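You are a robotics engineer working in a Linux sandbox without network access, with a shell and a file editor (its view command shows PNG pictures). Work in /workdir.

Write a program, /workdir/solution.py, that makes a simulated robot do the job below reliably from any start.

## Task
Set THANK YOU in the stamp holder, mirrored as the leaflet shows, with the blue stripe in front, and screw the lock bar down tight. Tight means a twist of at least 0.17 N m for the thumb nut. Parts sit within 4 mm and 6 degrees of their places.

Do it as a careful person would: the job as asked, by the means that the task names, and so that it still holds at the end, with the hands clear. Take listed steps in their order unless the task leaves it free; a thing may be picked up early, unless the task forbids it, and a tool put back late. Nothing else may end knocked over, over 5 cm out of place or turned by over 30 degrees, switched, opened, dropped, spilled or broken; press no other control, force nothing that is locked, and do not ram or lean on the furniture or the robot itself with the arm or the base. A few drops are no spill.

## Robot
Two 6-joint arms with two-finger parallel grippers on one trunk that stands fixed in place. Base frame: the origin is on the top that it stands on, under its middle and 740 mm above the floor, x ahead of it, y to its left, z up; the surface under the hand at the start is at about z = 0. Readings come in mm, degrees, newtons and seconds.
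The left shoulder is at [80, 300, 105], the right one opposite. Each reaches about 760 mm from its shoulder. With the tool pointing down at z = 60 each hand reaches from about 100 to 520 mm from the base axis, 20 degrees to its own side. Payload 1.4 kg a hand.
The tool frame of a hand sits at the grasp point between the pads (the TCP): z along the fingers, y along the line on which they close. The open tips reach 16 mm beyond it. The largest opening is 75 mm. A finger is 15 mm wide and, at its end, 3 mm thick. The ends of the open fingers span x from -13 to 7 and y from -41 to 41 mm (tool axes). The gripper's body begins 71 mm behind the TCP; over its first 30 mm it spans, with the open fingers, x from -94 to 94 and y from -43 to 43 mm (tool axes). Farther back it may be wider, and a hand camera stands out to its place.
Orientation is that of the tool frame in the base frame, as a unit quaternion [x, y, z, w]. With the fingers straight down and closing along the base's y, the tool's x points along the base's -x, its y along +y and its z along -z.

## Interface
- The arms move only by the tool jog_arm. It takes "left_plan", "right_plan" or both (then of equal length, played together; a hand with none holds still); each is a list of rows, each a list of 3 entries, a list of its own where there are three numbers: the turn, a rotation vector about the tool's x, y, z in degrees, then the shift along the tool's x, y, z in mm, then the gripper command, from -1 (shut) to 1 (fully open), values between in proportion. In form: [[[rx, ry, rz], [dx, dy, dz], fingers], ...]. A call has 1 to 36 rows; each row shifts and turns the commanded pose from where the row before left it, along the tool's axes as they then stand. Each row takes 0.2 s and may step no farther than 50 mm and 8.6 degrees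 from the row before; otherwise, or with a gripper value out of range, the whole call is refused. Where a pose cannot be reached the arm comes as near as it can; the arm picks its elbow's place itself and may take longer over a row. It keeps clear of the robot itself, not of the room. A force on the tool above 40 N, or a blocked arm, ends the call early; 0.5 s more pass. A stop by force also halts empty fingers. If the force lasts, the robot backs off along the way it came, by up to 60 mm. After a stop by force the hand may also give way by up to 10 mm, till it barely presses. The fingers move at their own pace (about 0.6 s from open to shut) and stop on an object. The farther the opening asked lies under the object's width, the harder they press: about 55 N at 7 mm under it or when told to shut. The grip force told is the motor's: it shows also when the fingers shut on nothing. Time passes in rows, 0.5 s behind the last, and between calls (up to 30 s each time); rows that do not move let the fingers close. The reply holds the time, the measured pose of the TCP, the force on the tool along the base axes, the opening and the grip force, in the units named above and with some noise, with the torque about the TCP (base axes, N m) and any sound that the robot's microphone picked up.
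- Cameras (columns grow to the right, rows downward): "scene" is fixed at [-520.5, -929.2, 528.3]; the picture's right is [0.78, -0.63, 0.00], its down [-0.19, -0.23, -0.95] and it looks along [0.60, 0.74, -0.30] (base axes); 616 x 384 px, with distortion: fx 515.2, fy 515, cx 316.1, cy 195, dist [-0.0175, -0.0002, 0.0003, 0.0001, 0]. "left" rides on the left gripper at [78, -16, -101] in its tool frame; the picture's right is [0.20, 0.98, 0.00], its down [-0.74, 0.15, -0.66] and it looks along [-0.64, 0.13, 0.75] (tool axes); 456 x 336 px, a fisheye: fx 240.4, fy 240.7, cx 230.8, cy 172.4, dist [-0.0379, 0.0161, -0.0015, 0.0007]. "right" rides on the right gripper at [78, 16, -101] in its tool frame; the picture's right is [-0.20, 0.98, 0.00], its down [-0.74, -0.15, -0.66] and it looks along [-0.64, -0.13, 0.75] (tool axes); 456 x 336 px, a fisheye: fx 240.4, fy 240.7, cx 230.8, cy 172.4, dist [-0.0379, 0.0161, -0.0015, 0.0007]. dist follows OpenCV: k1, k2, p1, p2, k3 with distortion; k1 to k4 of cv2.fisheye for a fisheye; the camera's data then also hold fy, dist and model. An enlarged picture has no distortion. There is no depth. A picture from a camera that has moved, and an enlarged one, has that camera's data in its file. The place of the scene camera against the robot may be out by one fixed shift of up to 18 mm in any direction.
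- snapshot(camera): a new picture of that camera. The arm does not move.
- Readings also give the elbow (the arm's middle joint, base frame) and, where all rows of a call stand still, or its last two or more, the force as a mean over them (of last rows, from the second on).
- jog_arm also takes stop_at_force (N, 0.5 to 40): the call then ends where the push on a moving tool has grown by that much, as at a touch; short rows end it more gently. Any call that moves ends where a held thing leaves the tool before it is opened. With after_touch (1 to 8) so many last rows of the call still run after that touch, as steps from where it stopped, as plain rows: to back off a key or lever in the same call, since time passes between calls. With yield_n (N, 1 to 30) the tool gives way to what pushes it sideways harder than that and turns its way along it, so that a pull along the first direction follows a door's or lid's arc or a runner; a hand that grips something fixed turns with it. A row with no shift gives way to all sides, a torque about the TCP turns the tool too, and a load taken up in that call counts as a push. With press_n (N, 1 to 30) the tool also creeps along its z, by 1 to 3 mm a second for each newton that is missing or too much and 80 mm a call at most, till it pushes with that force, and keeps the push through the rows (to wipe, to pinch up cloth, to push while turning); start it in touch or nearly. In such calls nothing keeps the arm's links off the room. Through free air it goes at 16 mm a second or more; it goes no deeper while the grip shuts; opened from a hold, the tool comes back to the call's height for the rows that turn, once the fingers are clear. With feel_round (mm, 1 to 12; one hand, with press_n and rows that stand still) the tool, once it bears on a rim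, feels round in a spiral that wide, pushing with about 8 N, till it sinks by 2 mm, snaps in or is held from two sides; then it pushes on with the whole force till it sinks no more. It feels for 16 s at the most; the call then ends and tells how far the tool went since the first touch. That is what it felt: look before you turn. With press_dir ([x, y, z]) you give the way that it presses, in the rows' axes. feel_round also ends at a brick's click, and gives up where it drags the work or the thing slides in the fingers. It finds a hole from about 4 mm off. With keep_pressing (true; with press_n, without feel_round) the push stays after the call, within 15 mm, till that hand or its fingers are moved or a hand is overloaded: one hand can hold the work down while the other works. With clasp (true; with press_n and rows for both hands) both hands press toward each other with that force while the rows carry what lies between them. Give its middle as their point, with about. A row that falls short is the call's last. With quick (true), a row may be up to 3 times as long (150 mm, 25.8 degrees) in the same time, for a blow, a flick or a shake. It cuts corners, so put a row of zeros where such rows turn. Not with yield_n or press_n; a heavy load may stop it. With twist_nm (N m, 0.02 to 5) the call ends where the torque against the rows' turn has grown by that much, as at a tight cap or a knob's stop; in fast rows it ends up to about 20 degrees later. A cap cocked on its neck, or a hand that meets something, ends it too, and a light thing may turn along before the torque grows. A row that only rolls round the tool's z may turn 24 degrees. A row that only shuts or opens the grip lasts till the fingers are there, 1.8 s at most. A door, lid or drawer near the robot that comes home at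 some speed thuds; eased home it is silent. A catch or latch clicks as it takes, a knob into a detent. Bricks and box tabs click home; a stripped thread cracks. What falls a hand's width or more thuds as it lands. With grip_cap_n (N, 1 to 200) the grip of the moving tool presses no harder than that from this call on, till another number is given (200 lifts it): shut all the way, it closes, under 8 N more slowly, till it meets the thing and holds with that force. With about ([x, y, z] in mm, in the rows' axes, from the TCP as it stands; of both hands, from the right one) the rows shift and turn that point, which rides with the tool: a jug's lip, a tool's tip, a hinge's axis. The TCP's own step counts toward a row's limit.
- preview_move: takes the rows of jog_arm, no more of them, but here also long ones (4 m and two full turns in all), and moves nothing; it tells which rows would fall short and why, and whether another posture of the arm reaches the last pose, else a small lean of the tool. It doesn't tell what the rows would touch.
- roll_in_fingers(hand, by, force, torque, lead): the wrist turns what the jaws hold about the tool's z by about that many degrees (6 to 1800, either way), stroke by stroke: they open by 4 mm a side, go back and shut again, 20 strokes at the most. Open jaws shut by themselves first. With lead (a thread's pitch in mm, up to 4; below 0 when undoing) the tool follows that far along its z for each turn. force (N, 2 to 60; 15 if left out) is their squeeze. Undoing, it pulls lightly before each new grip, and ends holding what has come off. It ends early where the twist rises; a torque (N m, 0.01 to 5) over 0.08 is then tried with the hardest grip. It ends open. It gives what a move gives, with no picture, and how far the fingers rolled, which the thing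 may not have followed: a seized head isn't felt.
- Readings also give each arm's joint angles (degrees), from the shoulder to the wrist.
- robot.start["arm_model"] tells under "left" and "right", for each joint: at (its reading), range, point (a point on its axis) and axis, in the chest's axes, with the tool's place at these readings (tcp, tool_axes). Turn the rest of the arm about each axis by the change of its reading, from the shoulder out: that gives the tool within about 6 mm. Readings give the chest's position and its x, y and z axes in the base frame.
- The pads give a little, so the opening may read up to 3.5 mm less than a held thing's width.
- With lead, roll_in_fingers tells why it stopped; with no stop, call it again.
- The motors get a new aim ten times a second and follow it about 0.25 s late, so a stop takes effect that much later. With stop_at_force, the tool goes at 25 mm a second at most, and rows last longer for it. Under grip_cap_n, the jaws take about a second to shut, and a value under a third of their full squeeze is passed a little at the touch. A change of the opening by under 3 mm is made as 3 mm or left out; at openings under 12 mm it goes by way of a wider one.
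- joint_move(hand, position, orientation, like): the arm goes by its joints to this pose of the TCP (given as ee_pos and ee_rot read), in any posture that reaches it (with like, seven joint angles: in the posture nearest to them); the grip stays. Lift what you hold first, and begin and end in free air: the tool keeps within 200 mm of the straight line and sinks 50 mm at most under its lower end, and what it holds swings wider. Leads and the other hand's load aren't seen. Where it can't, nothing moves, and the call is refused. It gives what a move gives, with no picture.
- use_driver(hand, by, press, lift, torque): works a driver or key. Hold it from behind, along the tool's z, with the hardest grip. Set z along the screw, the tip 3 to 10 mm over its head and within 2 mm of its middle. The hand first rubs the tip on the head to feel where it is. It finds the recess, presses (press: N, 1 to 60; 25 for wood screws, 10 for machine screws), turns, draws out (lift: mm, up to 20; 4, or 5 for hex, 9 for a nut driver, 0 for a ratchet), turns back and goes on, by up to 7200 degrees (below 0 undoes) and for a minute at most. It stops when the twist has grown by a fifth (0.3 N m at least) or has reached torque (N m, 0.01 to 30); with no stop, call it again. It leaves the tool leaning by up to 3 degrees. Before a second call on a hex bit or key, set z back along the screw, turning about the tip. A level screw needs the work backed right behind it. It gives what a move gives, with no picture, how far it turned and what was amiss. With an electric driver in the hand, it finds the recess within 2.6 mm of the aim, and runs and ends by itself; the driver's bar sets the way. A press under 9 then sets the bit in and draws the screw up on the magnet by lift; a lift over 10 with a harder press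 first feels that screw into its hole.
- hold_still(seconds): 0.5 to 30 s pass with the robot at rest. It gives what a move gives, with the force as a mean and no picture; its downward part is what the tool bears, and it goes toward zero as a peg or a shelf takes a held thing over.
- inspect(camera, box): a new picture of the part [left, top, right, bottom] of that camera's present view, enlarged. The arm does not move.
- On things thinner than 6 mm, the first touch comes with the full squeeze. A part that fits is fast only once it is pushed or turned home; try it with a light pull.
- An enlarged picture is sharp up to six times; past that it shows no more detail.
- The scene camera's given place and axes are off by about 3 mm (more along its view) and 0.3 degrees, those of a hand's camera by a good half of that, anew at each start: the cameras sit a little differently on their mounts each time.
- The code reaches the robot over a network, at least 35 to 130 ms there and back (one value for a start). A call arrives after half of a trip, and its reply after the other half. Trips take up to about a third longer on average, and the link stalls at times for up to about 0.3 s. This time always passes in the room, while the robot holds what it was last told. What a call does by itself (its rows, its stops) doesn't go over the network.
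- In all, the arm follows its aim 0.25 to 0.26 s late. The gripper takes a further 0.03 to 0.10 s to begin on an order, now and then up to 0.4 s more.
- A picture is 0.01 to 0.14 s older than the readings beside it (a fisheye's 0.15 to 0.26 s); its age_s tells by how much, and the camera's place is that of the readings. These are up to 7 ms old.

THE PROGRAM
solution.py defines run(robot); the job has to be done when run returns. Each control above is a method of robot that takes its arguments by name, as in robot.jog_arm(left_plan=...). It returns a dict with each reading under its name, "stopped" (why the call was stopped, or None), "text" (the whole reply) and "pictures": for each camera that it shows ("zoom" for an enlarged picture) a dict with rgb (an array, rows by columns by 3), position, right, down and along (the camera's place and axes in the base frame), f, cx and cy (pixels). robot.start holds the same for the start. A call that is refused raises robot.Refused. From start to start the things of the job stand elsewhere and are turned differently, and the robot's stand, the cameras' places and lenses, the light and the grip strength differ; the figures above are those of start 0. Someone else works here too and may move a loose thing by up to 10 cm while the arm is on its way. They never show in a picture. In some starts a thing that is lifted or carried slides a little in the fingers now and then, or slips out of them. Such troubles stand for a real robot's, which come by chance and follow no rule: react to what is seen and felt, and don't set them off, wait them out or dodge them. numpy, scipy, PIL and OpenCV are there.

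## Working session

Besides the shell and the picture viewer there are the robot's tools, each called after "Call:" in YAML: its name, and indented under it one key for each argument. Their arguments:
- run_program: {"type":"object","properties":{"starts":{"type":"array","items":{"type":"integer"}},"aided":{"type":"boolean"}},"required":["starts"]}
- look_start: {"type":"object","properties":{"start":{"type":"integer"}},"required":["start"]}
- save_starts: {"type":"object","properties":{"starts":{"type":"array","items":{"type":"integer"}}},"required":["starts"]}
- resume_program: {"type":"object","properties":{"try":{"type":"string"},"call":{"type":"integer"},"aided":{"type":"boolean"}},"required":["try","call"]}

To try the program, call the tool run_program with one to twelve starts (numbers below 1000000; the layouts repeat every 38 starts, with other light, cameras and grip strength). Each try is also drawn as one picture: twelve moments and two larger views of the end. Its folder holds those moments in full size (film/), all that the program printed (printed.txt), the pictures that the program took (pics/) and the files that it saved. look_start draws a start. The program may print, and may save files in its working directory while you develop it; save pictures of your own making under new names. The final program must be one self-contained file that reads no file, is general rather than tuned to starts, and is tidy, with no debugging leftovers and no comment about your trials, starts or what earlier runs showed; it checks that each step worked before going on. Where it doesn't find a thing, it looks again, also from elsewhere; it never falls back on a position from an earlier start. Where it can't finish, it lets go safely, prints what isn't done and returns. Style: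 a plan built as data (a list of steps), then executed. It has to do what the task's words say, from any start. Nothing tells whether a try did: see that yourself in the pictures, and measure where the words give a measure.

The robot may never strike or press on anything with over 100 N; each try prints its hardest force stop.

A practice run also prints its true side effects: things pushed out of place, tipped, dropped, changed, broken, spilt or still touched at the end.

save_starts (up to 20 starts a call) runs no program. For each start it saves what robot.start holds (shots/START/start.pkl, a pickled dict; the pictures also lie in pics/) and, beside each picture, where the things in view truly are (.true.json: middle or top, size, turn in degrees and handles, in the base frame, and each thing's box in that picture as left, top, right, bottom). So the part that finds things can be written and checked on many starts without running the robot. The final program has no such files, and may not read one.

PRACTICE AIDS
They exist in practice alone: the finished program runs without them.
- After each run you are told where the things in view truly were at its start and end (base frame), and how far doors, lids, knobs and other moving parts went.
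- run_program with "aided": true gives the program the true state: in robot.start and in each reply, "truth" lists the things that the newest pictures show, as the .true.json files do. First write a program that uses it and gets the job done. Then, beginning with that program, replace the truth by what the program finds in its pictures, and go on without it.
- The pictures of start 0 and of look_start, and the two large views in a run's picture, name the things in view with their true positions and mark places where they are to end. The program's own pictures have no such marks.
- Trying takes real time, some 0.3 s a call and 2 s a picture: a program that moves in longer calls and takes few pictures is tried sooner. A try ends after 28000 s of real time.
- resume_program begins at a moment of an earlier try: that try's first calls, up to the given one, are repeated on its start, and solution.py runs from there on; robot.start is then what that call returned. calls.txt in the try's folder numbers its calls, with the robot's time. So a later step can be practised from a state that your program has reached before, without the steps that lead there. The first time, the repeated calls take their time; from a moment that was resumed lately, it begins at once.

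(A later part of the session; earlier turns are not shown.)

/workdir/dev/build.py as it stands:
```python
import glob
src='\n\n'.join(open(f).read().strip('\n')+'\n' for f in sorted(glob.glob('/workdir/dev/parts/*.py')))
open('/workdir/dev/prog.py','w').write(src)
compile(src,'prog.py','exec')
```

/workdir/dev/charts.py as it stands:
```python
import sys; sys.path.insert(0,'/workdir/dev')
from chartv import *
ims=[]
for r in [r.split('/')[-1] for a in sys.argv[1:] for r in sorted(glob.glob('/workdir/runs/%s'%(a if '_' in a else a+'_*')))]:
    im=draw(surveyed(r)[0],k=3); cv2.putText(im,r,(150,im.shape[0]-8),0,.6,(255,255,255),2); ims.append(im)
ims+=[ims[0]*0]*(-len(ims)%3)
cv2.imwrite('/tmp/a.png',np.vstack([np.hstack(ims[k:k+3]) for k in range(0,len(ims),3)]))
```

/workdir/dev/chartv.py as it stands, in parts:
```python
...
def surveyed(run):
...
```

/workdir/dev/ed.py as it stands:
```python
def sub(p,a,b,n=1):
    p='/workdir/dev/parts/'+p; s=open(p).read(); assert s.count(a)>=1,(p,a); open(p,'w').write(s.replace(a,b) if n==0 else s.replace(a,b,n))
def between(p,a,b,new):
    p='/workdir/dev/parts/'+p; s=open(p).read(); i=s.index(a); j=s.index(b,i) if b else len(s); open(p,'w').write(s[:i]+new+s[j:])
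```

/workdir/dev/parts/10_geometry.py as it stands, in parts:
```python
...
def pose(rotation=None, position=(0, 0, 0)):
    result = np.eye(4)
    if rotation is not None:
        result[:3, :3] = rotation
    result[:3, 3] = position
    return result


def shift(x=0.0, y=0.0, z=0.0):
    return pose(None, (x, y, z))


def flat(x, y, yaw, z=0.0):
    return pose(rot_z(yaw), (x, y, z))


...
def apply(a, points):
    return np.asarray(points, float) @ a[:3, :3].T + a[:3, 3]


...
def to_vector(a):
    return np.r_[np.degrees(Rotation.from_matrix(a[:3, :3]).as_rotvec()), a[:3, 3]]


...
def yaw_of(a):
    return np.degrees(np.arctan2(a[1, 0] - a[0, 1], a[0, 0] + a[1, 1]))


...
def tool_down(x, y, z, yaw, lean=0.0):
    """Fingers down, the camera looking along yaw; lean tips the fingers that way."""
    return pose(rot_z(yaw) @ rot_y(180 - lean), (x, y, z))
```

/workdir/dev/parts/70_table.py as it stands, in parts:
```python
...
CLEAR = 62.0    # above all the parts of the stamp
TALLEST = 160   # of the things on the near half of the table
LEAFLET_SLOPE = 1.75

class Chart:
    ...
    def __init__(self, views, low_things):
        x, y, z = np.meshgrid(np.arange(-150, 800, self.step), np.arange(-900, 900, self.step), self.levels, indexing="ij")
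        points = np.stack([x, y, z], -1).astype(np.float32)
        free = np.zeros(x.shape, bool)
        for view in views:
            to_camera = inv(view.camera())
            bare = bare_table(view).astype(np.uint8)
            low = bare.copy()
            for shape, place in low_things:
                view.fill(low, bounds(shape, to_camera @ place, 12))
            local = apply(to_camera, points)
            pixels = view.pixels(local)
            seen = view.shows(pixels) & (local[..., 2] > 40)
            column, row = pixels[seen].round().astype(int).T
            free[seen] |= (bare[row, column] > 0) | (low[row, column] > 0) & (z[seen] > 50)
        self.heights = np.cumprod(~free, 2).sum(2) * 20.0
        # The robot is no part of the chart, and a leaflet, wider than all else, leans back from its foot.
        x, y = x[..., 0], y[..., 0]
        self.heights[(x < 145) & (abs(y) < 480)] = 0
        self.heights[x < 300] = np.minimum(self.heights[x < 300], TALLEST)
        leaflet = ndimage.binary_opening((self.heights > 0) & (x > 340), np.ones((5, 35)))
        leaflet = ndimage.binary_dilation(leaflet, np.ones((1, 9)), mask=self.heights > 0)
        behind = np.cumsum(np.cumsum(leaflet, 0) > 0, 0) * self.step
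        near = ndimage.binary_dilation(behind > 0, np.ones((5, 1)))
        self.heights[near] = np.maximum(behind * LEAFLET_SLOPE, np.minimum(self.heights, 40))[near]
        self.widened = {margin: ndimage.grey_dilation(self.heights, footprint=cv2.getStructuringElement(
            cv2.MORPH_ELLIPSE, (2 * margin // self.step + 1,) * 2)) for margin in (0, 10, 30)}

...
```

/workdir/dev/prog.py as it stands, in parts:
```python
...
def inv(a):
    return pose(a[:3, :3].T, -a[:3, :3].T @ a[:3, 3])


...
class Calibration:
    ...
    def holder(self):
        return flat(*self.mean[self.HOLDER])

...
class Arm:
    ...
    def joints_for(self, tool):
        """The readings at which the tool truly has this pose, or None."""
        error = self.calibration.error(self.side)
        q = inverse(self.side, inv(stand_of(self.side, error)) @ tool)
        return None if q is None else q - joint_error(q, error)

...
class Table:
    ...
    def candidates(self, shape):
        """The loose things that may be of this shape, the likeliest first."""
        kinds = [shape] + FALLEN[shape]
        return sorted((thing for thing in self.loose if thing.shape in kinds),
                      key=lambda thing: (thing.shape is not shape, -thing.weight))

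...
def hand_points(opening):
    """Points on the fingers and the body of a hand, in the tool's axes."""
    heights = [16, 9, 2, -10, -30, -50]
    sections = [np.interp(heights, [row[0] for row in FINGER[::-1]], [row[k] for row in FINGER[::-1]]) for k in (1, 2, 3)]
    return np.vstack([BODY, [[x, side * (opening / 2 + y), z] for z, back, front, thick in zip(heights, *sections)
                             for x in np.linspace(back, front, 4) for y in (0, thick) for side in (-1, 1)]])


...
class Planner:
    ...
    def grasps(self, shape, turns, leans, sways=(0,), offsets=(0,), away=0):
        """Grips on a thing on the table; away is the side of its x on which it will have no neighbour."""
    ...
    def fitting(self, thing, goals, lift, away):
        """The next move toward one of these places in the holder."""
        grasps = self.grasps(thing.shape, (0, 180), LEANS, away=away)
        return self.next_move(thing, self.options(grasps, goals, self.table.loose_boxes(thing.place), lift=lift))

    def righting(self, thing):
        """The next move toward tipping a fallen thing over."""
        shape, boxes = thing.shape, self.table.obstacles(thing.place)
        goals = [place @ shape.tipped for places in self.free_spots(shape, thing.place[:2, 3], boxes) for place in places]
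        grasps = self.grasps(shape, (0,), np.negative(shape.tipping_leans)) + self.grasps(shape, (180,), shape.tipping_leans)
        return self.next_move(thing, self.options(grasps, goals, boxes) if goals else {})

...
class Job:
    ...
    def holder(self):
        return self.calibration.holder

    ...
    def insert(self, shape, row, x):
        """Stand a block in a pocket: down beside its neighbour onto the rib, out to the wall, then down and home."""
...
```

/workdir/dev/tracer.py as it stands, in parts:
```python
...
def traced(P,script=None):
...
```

View /tmp/a.png

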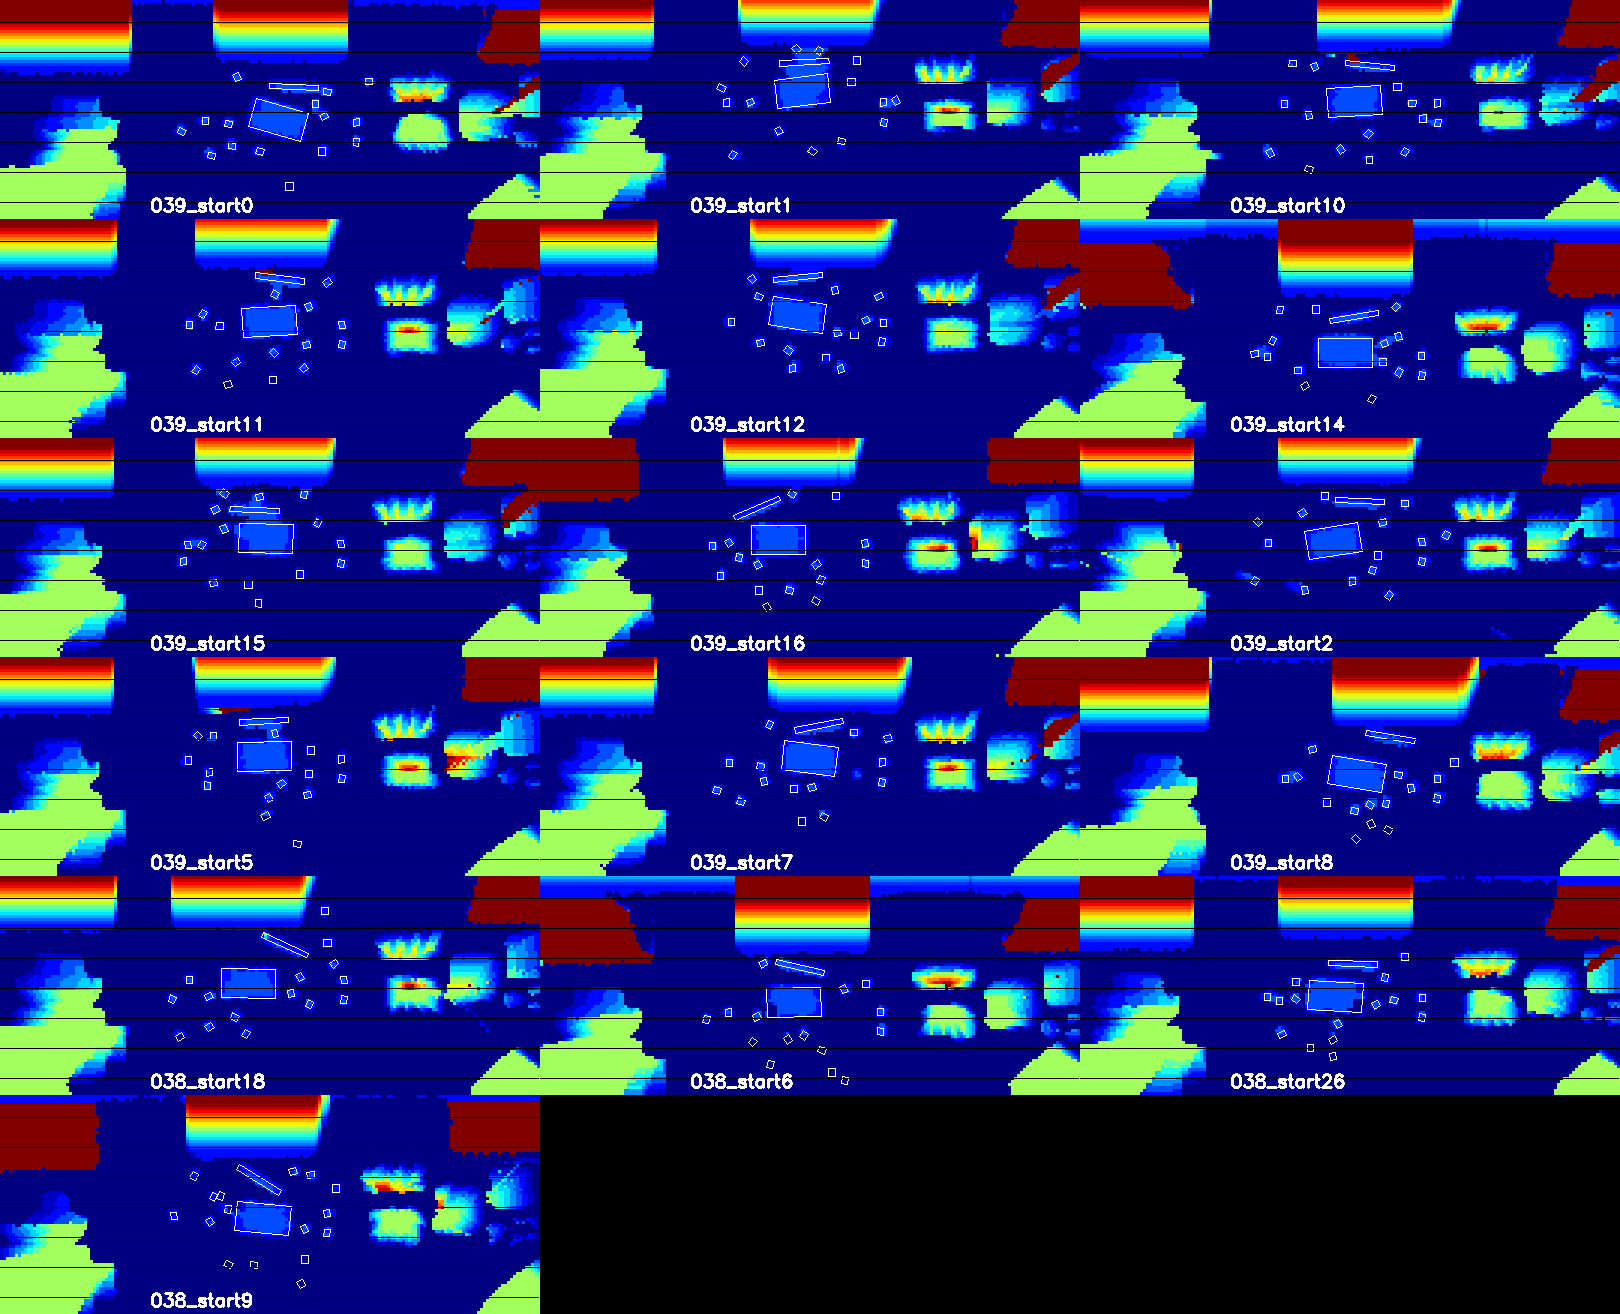

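```bash
cd /workdir && python - <<'E'
import sys; sys.path.insert(0,'/workdir/dev')
from ed import *
sub('70_table.py','''TALLEST = 160   # of the things on the near half of the table
''','''TALLEST = 160   # of the things on the table, but for the leaflets
''')
between('70_table.py','''        self.heights = np.cumprod(~free, 2)''','''        self.widened =''','''        for shape, place in low_things:
            local = apply(inv(place), points)[..., :2]
            free |= (abs(local) < np.abs([shape.low, shape.high]).max(0)[:2] + 20).all(3) & (z > 30)
        self.heights = np.minimum(np.cumprod(~free, 2).sum(2) * 20.0, TALLEST)
        # The robot is no part of the chart, and a leaflet, wider than all else, leans back from its foot.
        x, y = x[..., 0], y[..., 0]
        self.heights[(x < 145) & (abs(y) < 480)] = 0
        leaflet = ndimage.binary_erosion((self.heights > 0) & (x > 340), np.ones((7, 35)), border_value=1)
        leaflet = ndimage.binary_dilation(leaflet, np.ones((7, 43)), mask=self.heights > 0)
        behind = np.cumsum(np.cumsum(leaflet, 0) > 0, 0) * self.step
        near = ndimage.binary_dilation(behind > 0, np.ones((9, 1)))
        self.heights[near] = np.maximum(behind * LEAFLET_SLOPE, np.minimum(self.heights, 40))[near]
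''')
E
python dev/build.py; python dev/charts.py 039 038_start18 038_start6 038_start26 038_start9; ls runs | grep -E "start(28|31|34|3|17|30)$"
```

```text
008_start17
014_start28
015_start31
028_start17
030_start3
031_start3
033_start28
033_start3
033_start30
033_start31
033_start34
035_start28
035_start3
036_start3
036_start31
036_start34
037_start31
```

View /tmp/a.png

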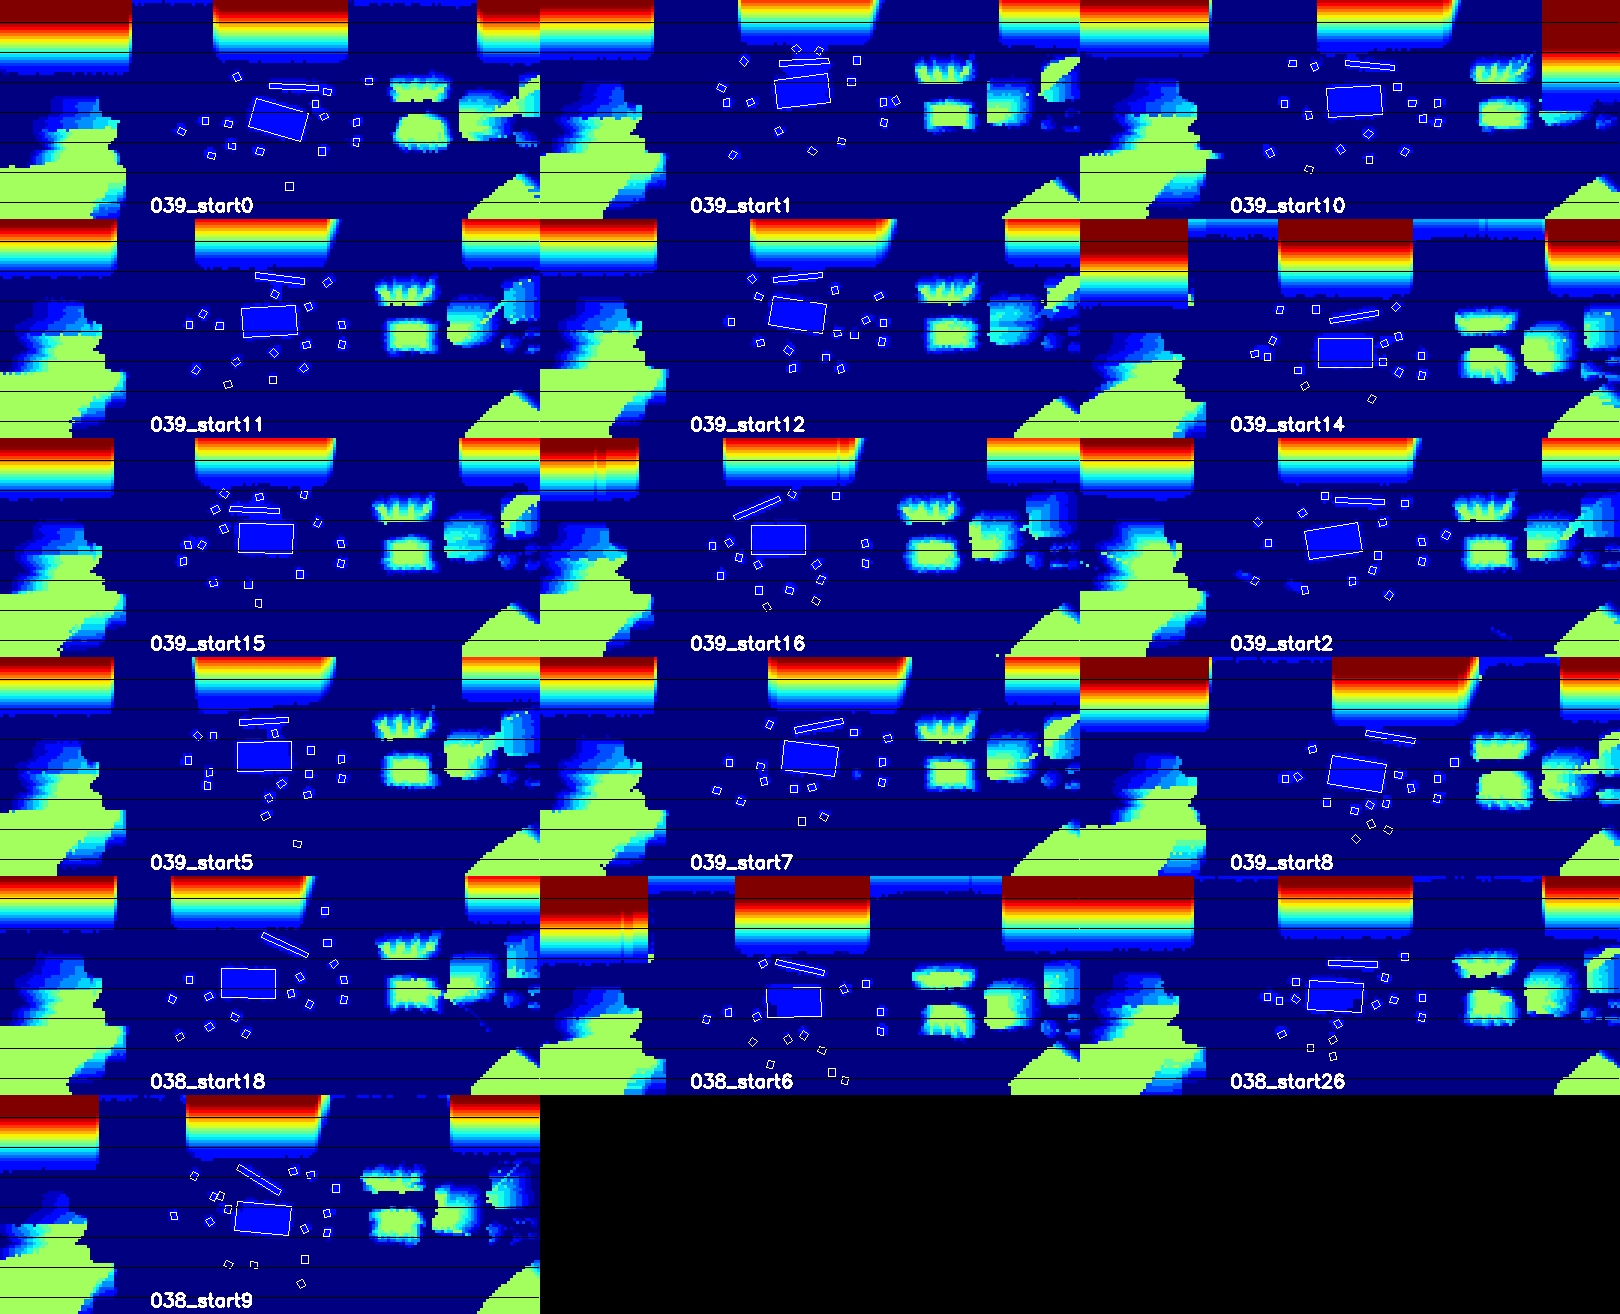

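```bash
cd /workdir && python - <<'E'
import sys; sys.path.insert(0,'/workdir/dev')
from ed import *
between('70_table.py','''        self.heights = np.minimum(np.cumprod''','''        self.widened =''','''        heights, x, y = np.cumprod(~free, 2).sum(2) * 20.0, x[..., 0], y[..., 0]
        # The robot is no part of the chart, and a leaflet, wider than all else, leans back from its foot.
        heights[(x < 145) & (abs(y) < 480)] = 0
        leaflet = ndimage.binary_erosion((heights > TALLEST) & (x > 340), np.ones((7, 31)), border_value=1)
        leaflet = ndimage.binary_dilation(leaflet, np.ones((11, 43)), mask=heights > 0)
        behind = np.cumsum(np.cumsum(leaflet, 0) > 0, 0) * self.step
        near = ndimage.binary_dilation(behind > 0, np.ones((9, 1)))
        self.heights = np.maximum(behind * LEAFLET_SLOPE, np.minimum(heights, np.where(near, 40, TALLEST)))
''')
E
python dev/build.py; python dev/charts.py 039 038_start18 038_start6 038_start26 038_start9;  python dev/routetest.py 039 038_start18 038_start6 038_start26 038_start9 | awk '/each/{print;next} {split($0,a,"new\\["); split(a[2],b," "); v=b[1]+0; if (b[1]=="") v=b[2]+0; if (v>-1) print}'
```

```text
039_start0 {3: 19, 1: 39} 0.08s each
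039_start1 {1: 45, 3: 28} 0.07s each
039_start10 {3: 14, 1: 21} 0.08s each
039_start11 {3: 21, 1: 40} 0.08s each
039_start12 {1: 38, 3: 20} 0.07s each
039_start14 {3: 16, 1: 16} 0.08s each
039_start15 {1: 30, 3: 27} 0.08s each
039_start16 {1: 38, 3: 7} 0.06s each
039_start2 {1: 32, 3: 11} 0.06s each
039_start5 {1: 41, 3: 19} 0.07s each
039_start7 {3: 23, 1: 31, 5: 2} 0.08s each
039_start8 {3: 18, 1: 36} 0.08s each
   495 r [285. -24. 126.]->[ 407. -141.   83.] ends[43. 94.] old[43. 94.] new[43. 94.] n1
   509 r [ 406. -144.   88.]->[287. -31.  88.] ends[25. 89.] old[25. 91.] new[25. 89.] n1
038_start18 {1: 43, 3: 16} 0.07s each
038_start6 {1: 40, 3: 11} 0.06s each
   571 l [256.  46. 124.]->[370.  28.  80.] ends[ 9. 89.] old[ 9. 89.] new[ 9. 89.] n1
038_start26 {1: 36, 3: 13} 0.07s each
038_start9 {1: 39, 3: 13} 0.08s each
```

View /tmp/a.png

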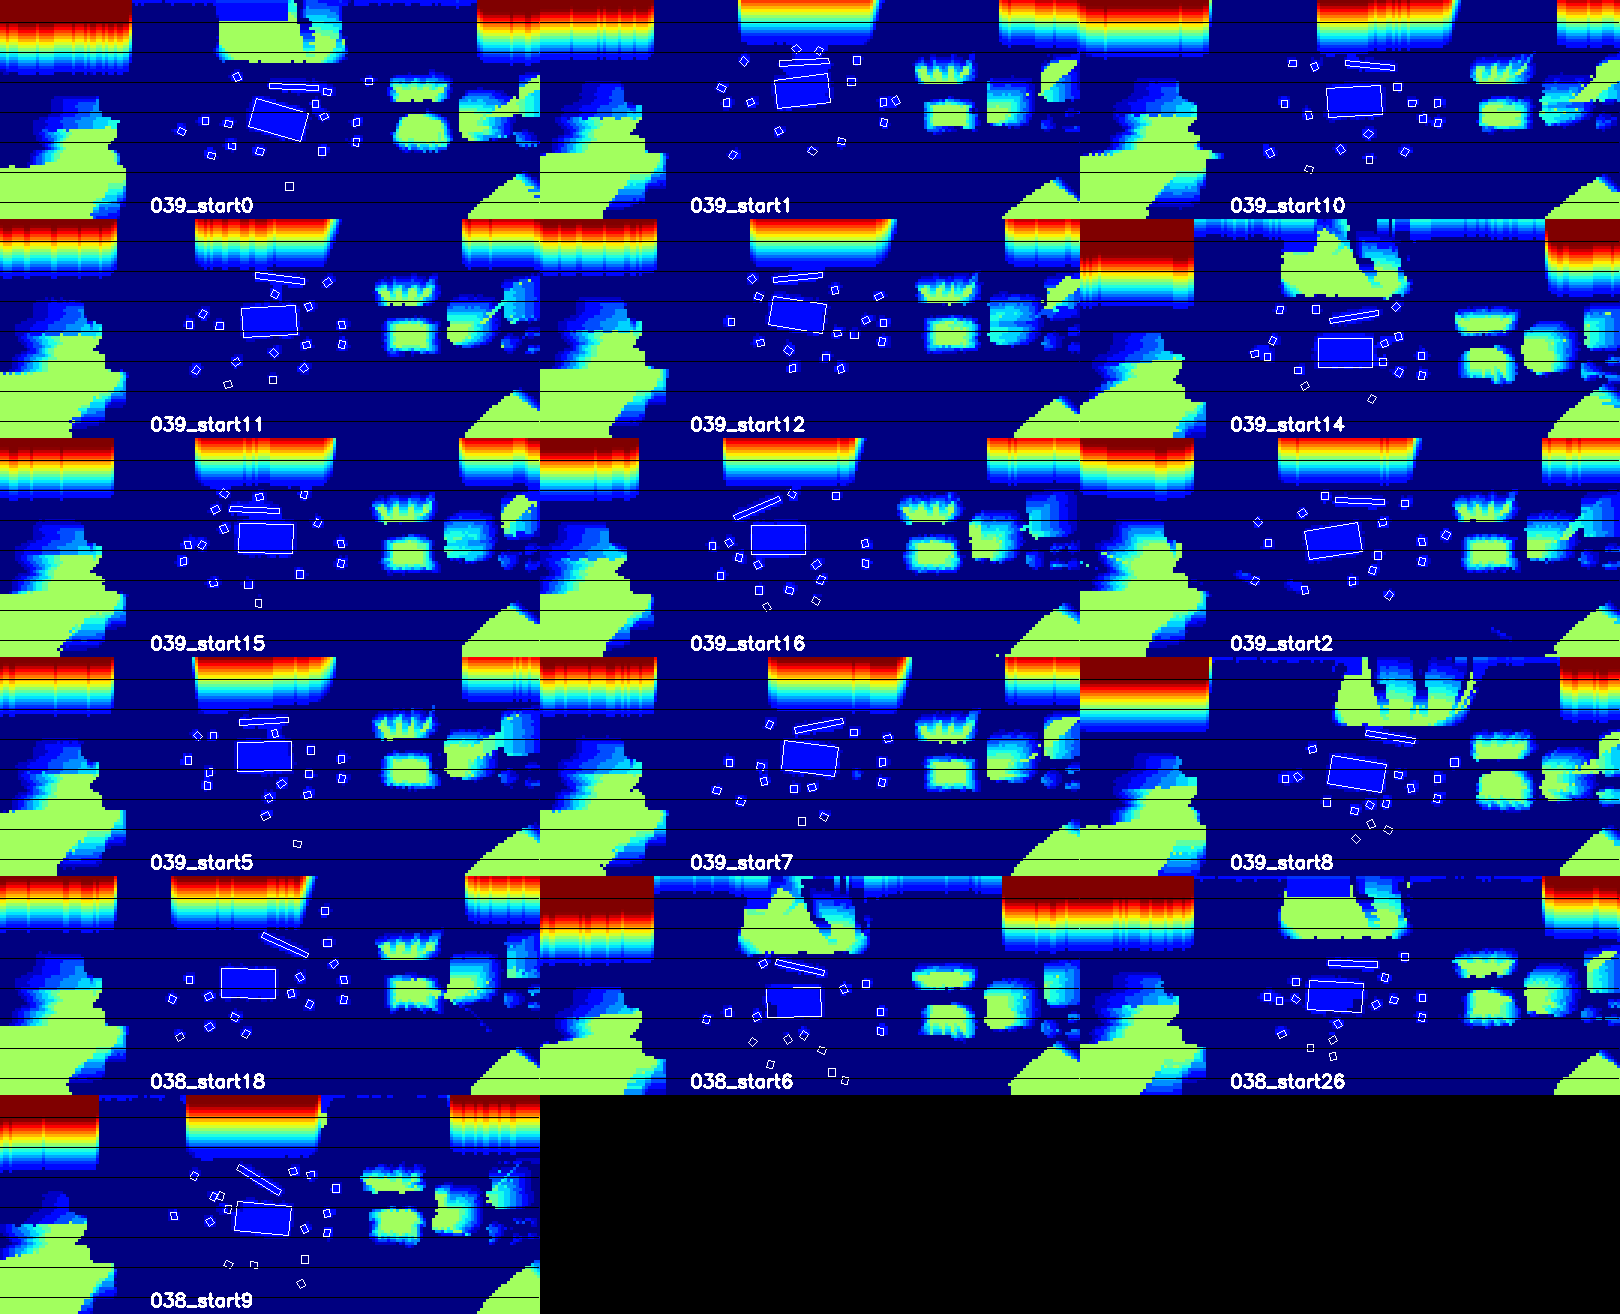

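```bash
cd /workdir && python - <<'E'
import sys; sys.path.insert(0,'/workdir/dev')
from ed import *
sub('70_table.py','''ndimage.binary_erosion((heights > TALLEST) & (x > 340), np.ones((7, 31)), border_value=1)
        leaflet = ndimage.binary_dilation(leaflet, np.ones((11, 43)), mask=heights > 0)''','''ndimage.binary_erosion((heights > 0) & (x > 340), np.ones((5, 35)), border_value=1)
        leaflet = ndimage.binary_dilation(leaflet, np.ones((5, 43)), mask=heights > 0)''')
E
python dev/build.py; python dev/charts.py 039 038_start18 038_start6 038_start26 038_start9; cat > dev/rt.sh <<'E'
python dev/routetest.py "$@" | awk '/each/{print;next} {split($0,a,"new\\["); split(a[2],b," "); v=b[1]+0; if (b[1]=="") v=b[2]+0; if (v>-1) print}'
E
sh dev/rt.sh 039 038_start18 038_start6 038_start26 038_start9; python - <<'E'
import cv2; im=cv2.imread('/tmp/a.png'); cv2.imwrite('/tmp/a.png',cv2.resize(im,None,fx=.7,fy=.7,interpolation=cv2.INTER_AREA))
E
```

```text
039_start0 {3: 16, 1: 42} 0.08s each
039_start1 {1: 45, 3: 28} 0.08s each
039_start10 {3: 13, 1: 22} 0.07s each
039_start11 {3: 21, 1: 40} 0.08s each
039_start12 {1: 38, 3: 20} 0.07s each
039_start14 {1: 20, 3: 11, 5: 1} 0.08s each
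039_start15 {1: 30, 3: 27} 0.09s each
039_start16 {1: 38, 3: 7} 0.07s each
039_start2 {1: 32, 3: 11} 0.07s each
039_start5 {1: 42, 3: 18} 0.08s each
039_start7 {3: 23, 1: 31, 5: 2} 0.08s each
039_start8 {3: 17, 1: 37} 0.09s each
038_start18 {1: 43, 3: 16} 0.07s each
038_start6 {1: 42, 3: 9} 0.07s each
038_start26 {1: 38, 3: 11} 0.07s each
038_start9 {1: 39, 3: 13} 0.08s each
```

View /tmp/a.png

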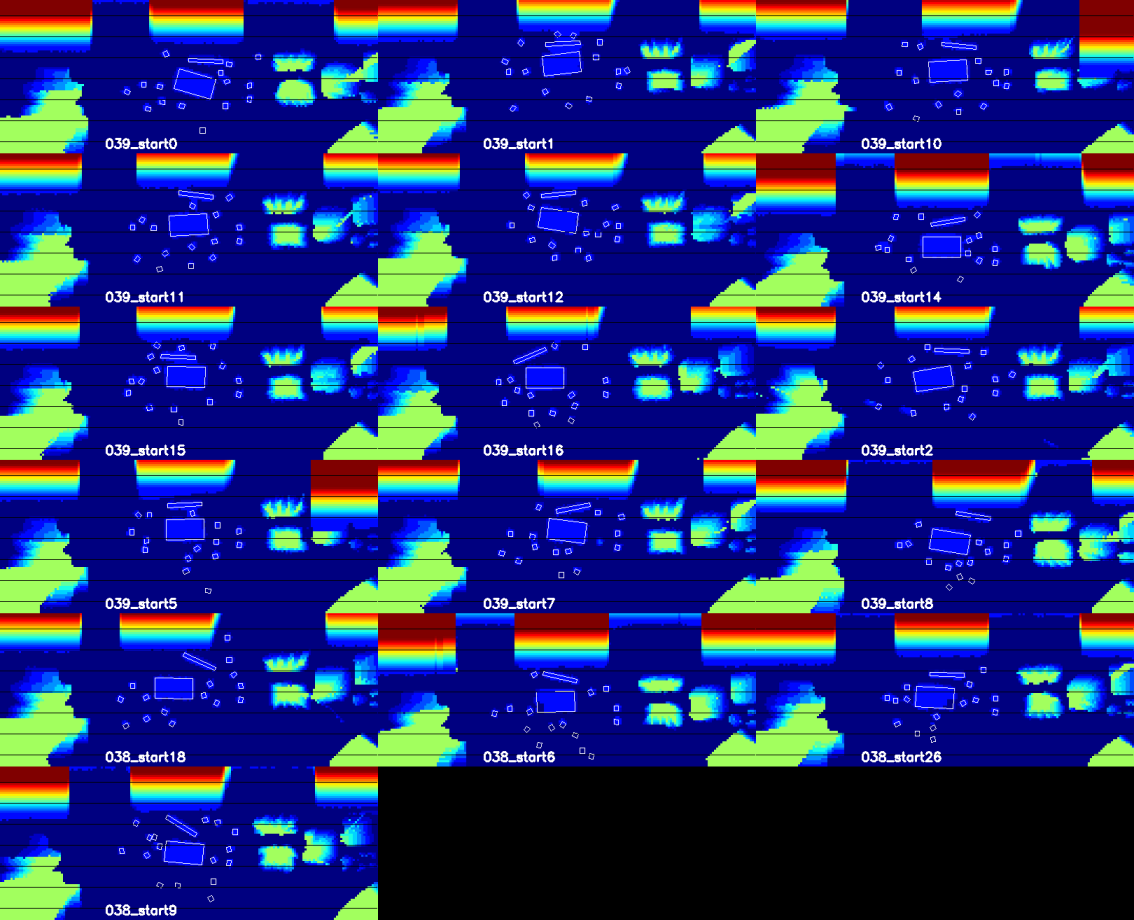

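```bash
cd /workdir && F='^ *[0-9]+ +[0-9]+ +(holder|load|at|measure|slid|find_holder|twist|part|took|blocks|stroke)'; for s in 10; do echo "#### $s"; grep -v -E "$F" runs/039_start$s/out.txt | cut -c1-170 | uniq | sed -n 5,45p; done; for s in 12 1; do echo "#### $s"; grep -v -E "$F" runs/039_start$s/out.txt | grep -E "=====|RECOVER|NOT|DETOUR|^[a-z]|#|worked|CRAMP" | cut -c1-150 | uniq | awk '/=====/{printf "%s:%s ", $2,$5 $6; next}{print "\n" $0}'; echo; done
```

```text
#### 10
 140  167 ===== put the lock bar on
 140  167 move bar right turn 180 lean 30 sway 0 (457 -72 -96) -> (342 -20 -87) effort 4.4 last
DROPPING bar (50, 0, 0) [474.9 -77.6  88.3]
TRUTH [('lock bar', array([417., -72.,   9.]), -93, 90)]
put the lock bar on: it slipped out
 162  214 RECOVER
 164  217 SEARCH bar [460.4 -75.6]
 181  238   fallen fallen block 20 (685 -72 -106) 0.44 1.00 z0.2
 208  262   fallen fallen block 20 (703 -25 -105) 0.44 1.00 z1.9
 238  298   fallen fallen block 33 (280 -252 -177) 0.49 1.00 z-0.6
put the lock bar on: its goal is out of reach
 276  347 RECOVER
 276  347 SEARCH bar [422.5 -73.6]
put the lock bar on: its goal is out of reach
 281  356 RECOVER
 282  358 SEARCH bar [423.1 -73.2]
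put the lock bar on: its goal is out of reach
 284  358 RECOVER
 285  360 SEARCH bar [423.  -73.2]
put the lock bar on: its goal is out of reach
 287  360 RECOVER
 288  361 SEARCH bar [423.1 -73.1]
put the lock bar on: its goal is out of reach
 290  361 RECOVER
 291  363 ===== get the lock bar down onto the rib
 300  388  bar down True TRUE 
 300  388 ===== put the right nut on
 300  388 SEARCH nut [423.  -73.1]
 335  449 move nut right turn 0 lean 0 sway 0 (279 -248 0) -> (346 -91 -62) effort 0.0 last
DROPPING nut (-55, 0, 0) [ 277.  -233.1   87.3]
TRUTH [('thumb nut', array([ 380., -164.,    7.]), 62, 0), ('thumb nut', array([ 231., -223.,    7.]), 87, 180)]
put the right nut on: it slipped out
 356  494 RECOVER
 358  496 SEARCH nut [ 278.1 -245.3]
TRUTH [('thumb nut', array([ 380., -164.,    7.]), 62, 0), ('thumb nut', array([ 231., -223.,    7.]), 87, 180)]
 365  500   fallen fallen nut 13 (234 -224 0) 0.51 1.00 z0.1
TRUTH [('thumb nut', array([ 380., -164.,    7.]), 62, 0), ('thumb nut', array([ 231., -223.,    7.]), 87, 180)]
 365  500 move nut right turn 0 lean 0 sway 0 (385 -167 0) -> (346 -91 -62) effort 0.0 last
DROPPING nut (-55, 0, 0) [ 386.9 -152.6   92.1]
TRUTH [('thumb nut', array([ 388., -136.,    7.]), 74, 0), ('thumb nut', array([ 231., -223.,    7.]), 87, 180)]
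put the right nut on: it slipped out
#### 12
0:thearms 11:theparts 110:thearms 156:theblue 156:T 211:H 270:A 
 188  270 move A right turn 0 lean 10 sway 0 (176 -108 105) -> (260 25 -30) effort 0.0 DETOUR
391:N 449:K 503:Y 
 311  503 move Y right turn 0 lean 10 sway 0 (337 -192 28) -> (260 25 150) effort 0.0 DETOUR
612:O 662:U 722:theright 
 428  722 move heart right turn 0 lean 10 sway 0 (181 52 93) -> (260 -25 0) effort 0.0 DETOUR
842:theleft 
 489  842 move heart left turn 90 lean 10 sway 0 (417 168 159) -> (260 25 -60) effort 0.3 DETOUR
934:bothrows 943:thelock 
put the lock bar on: it is out of reach

 551  943 RECOVER

put the lock bar on: it is out of reach

 659 1070 RECOVER

put the lock bar on: it is out of reach

 761 1193 RECOVER
1376:thelock 1393:theright 1462:theleft 1530:theright 1896:theleft 2233:thehands 
1257 2233 RECOVER

#### 1
0:thearms 12:theparts 114:thearms 161:theblue 
 136  161 move bar left turn 0 lean 20 sway 0 (468 14 -87) -> (410 225 -120) effort 0.6 DETOUR
285:T 
 191  285 move T right turn 0 lean 10 sway 0 (239 100 121) -> (335 -100 120) effort 0.0 DETOUR
399:H 
 248  399 move H left turn 180 lean -20 sway -14 (158 253 -127) -> (335 -100 -120) effort 2.1 DETOUR
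509:A 567:N 
   #352 jog_arm: stopped in row 11 (left hand): the held thing left the tool; the commanded pose is now the measured one

set N: stopped in row 11 (left hand): the held thing left the tool; the commanded pose is now the measured one

 352  596 RECOVER
736:K 
 434  736 move K left turn 180 lean 20 sway 0 (504 40 131) -> (285 50 30) effort 0.4 DETOUR
834:Y 900:O 956:U 1022:theright 
 582 1022 move heart left turn 180 lean 10 sway 0 (476 210 139) -> (285 -50 180) effort 0.0 DETOUR

 589 1029 NOT THERE heart

 604 1046 move heart left turn 180 lean 10 sway 0 (410 145 131) -> (285 -50 180) effort 0.0 DETOUR
1146:theleft 1196:bothrows 1196:thelock 1254:thelock 1270:theright 1335:theleft 1410:theright 
   #915 jog_arm: right hand out of reach, approached as far as the arm can: row 1 (row 1: the arm can't take that pose from this posture; short by 0.0

tighten the right nut: out of reach

 915 1723 RECOVER
1761:theleft 2087:thehands 
1061 2087 RECOVER
```

```bash
cd /workdir && cat > /tmp/t.py <<'E'
import sys; sys.path.insert(0,'/workdir/dev')
from chartv import *
def show(m): 
    g=m.grasp; print(g.arm.name,m.effort,m.last,m.source[:2,3],m.target[:3,3],P.yaw_of(m.target),P.to_vector(g.pose@P.tool_down(0,0,0,0)))
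for run in ('039_start12','039_start11','039_start10','039_start1'):
    j,_,_=surveyed(run); bar=j.table.candidates(P.BAR)[0]; j.table.loose=[bar]
    try: show(j.planner.fitting(bar,[j.holder@P.shift(z=P.STUD_TOP-6)],P.shift(z=26),0))
    except P.Trouble as e: print(run,e)
    bar.shape=P.BAR_ON_SIDE
    try: show(j.planner.righting(bar))
    except P.Trouble as e: print(run,e)
s=P.BAR_ON_SIDE; print(s.low,s.high,s.tipped)
for g in j.planner.grasps(s,(0,),(0,10,-10))[:3]:
    T=P.flat(300,200,0)@s.tipped@g.pose; pts=P.apply(T,P.hand_points(g.width+9)); print(g.width,pts[:,2].min(),P.apply(T,P.BODY)[:,2].min(),g.arm.joints_for(T))
print(P.FINGER)
E
python /tmp/t.py
```

```text
left 0.525 True [480.25  34.98] [359.82  35.93  36.  ] -98.72738132526885 [  0.   -20.     0.    -5.02   0.    23.12]
right 1.676 False [480.25  34.98] [ 385. -175.    0.] 90.0 [  0.   -20.     0.    -5.02   0.    28.74]
right 0.375 True [476.55 -37.88] [336.24  -3.3   36.  ] -86.48105964197178 [ 31.26  -0.   177.27   5.02  -0.    23.12]
right 7.02143785337743 True [476.55 -37.88] [ 335.   -175.      4.46] 0.0 [  0.   -10.     0.    -3.41   0.    27.45]
right 0.125 True [457.44 -72.18] [341.03 -19.5   36.  ] -86.49494385630095 [ 15.69  -0.   179.32   3.41  -0.    22.95]
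right 5.284371847838506 True [457.44 -72.18] [ 310.   -175.      4.46] 29.999999999999996 [  0.   -10.     0.    -3.41   0.    27.45]
left 0.375 True [467.72  14.01] [366.83  19.59  36.  ] 96.4435424617351 [ 31.26  -0.   177.27   5.02  -0.    23.12]
right 4.28765592977828 True [467.72  14.01] [ 335.   -100.      4.46] 0.0 [ 0.   10.    0.    0.06  0.   28.04]
(np.float64(-82.2), np.float64(-6.0), np.float64(0.0)) (np.float64(82.2), np.float64(6.000000000000001), np.float64(17.5)) [[ 1.    0.    0.    0.  ]
 [ 0.    0.67 -0.74  0.  ]
 [ 0.    0.74  0.67  4.46]
 [ 0.    0.    0.    1.  ]]
12.000000000000002 1.786850478866981 35.105861578594926 [ 41.14  39.02  91.    85.23 123.8   54.04]
12.000000000000002 1.5553731190248712 23.76496592501521 [ 44.97  33.1   99.08  77.52 129.49  53.34]
12.000000000000002 1.8342370640217922 24.16002318042751 [ 37.54  45.17  82.74  92.97 118.21  54.49]
[(16, -7, 6, 3), (-10, -19, 8, 8), (-30, -29, 10, 15), (-50, -45, 13, 24), (-72, -94, 18, 34)]
```

```bash
cd /workdir && cat > solution.py <<'E'
import sys; sys.path.insert(0,'/workdir/dev')
import prog, tracer
run=tracer.traced(prog,None)
E
cp dev/prog.py dev/versions/v040.py
```

```text
(no output)
```

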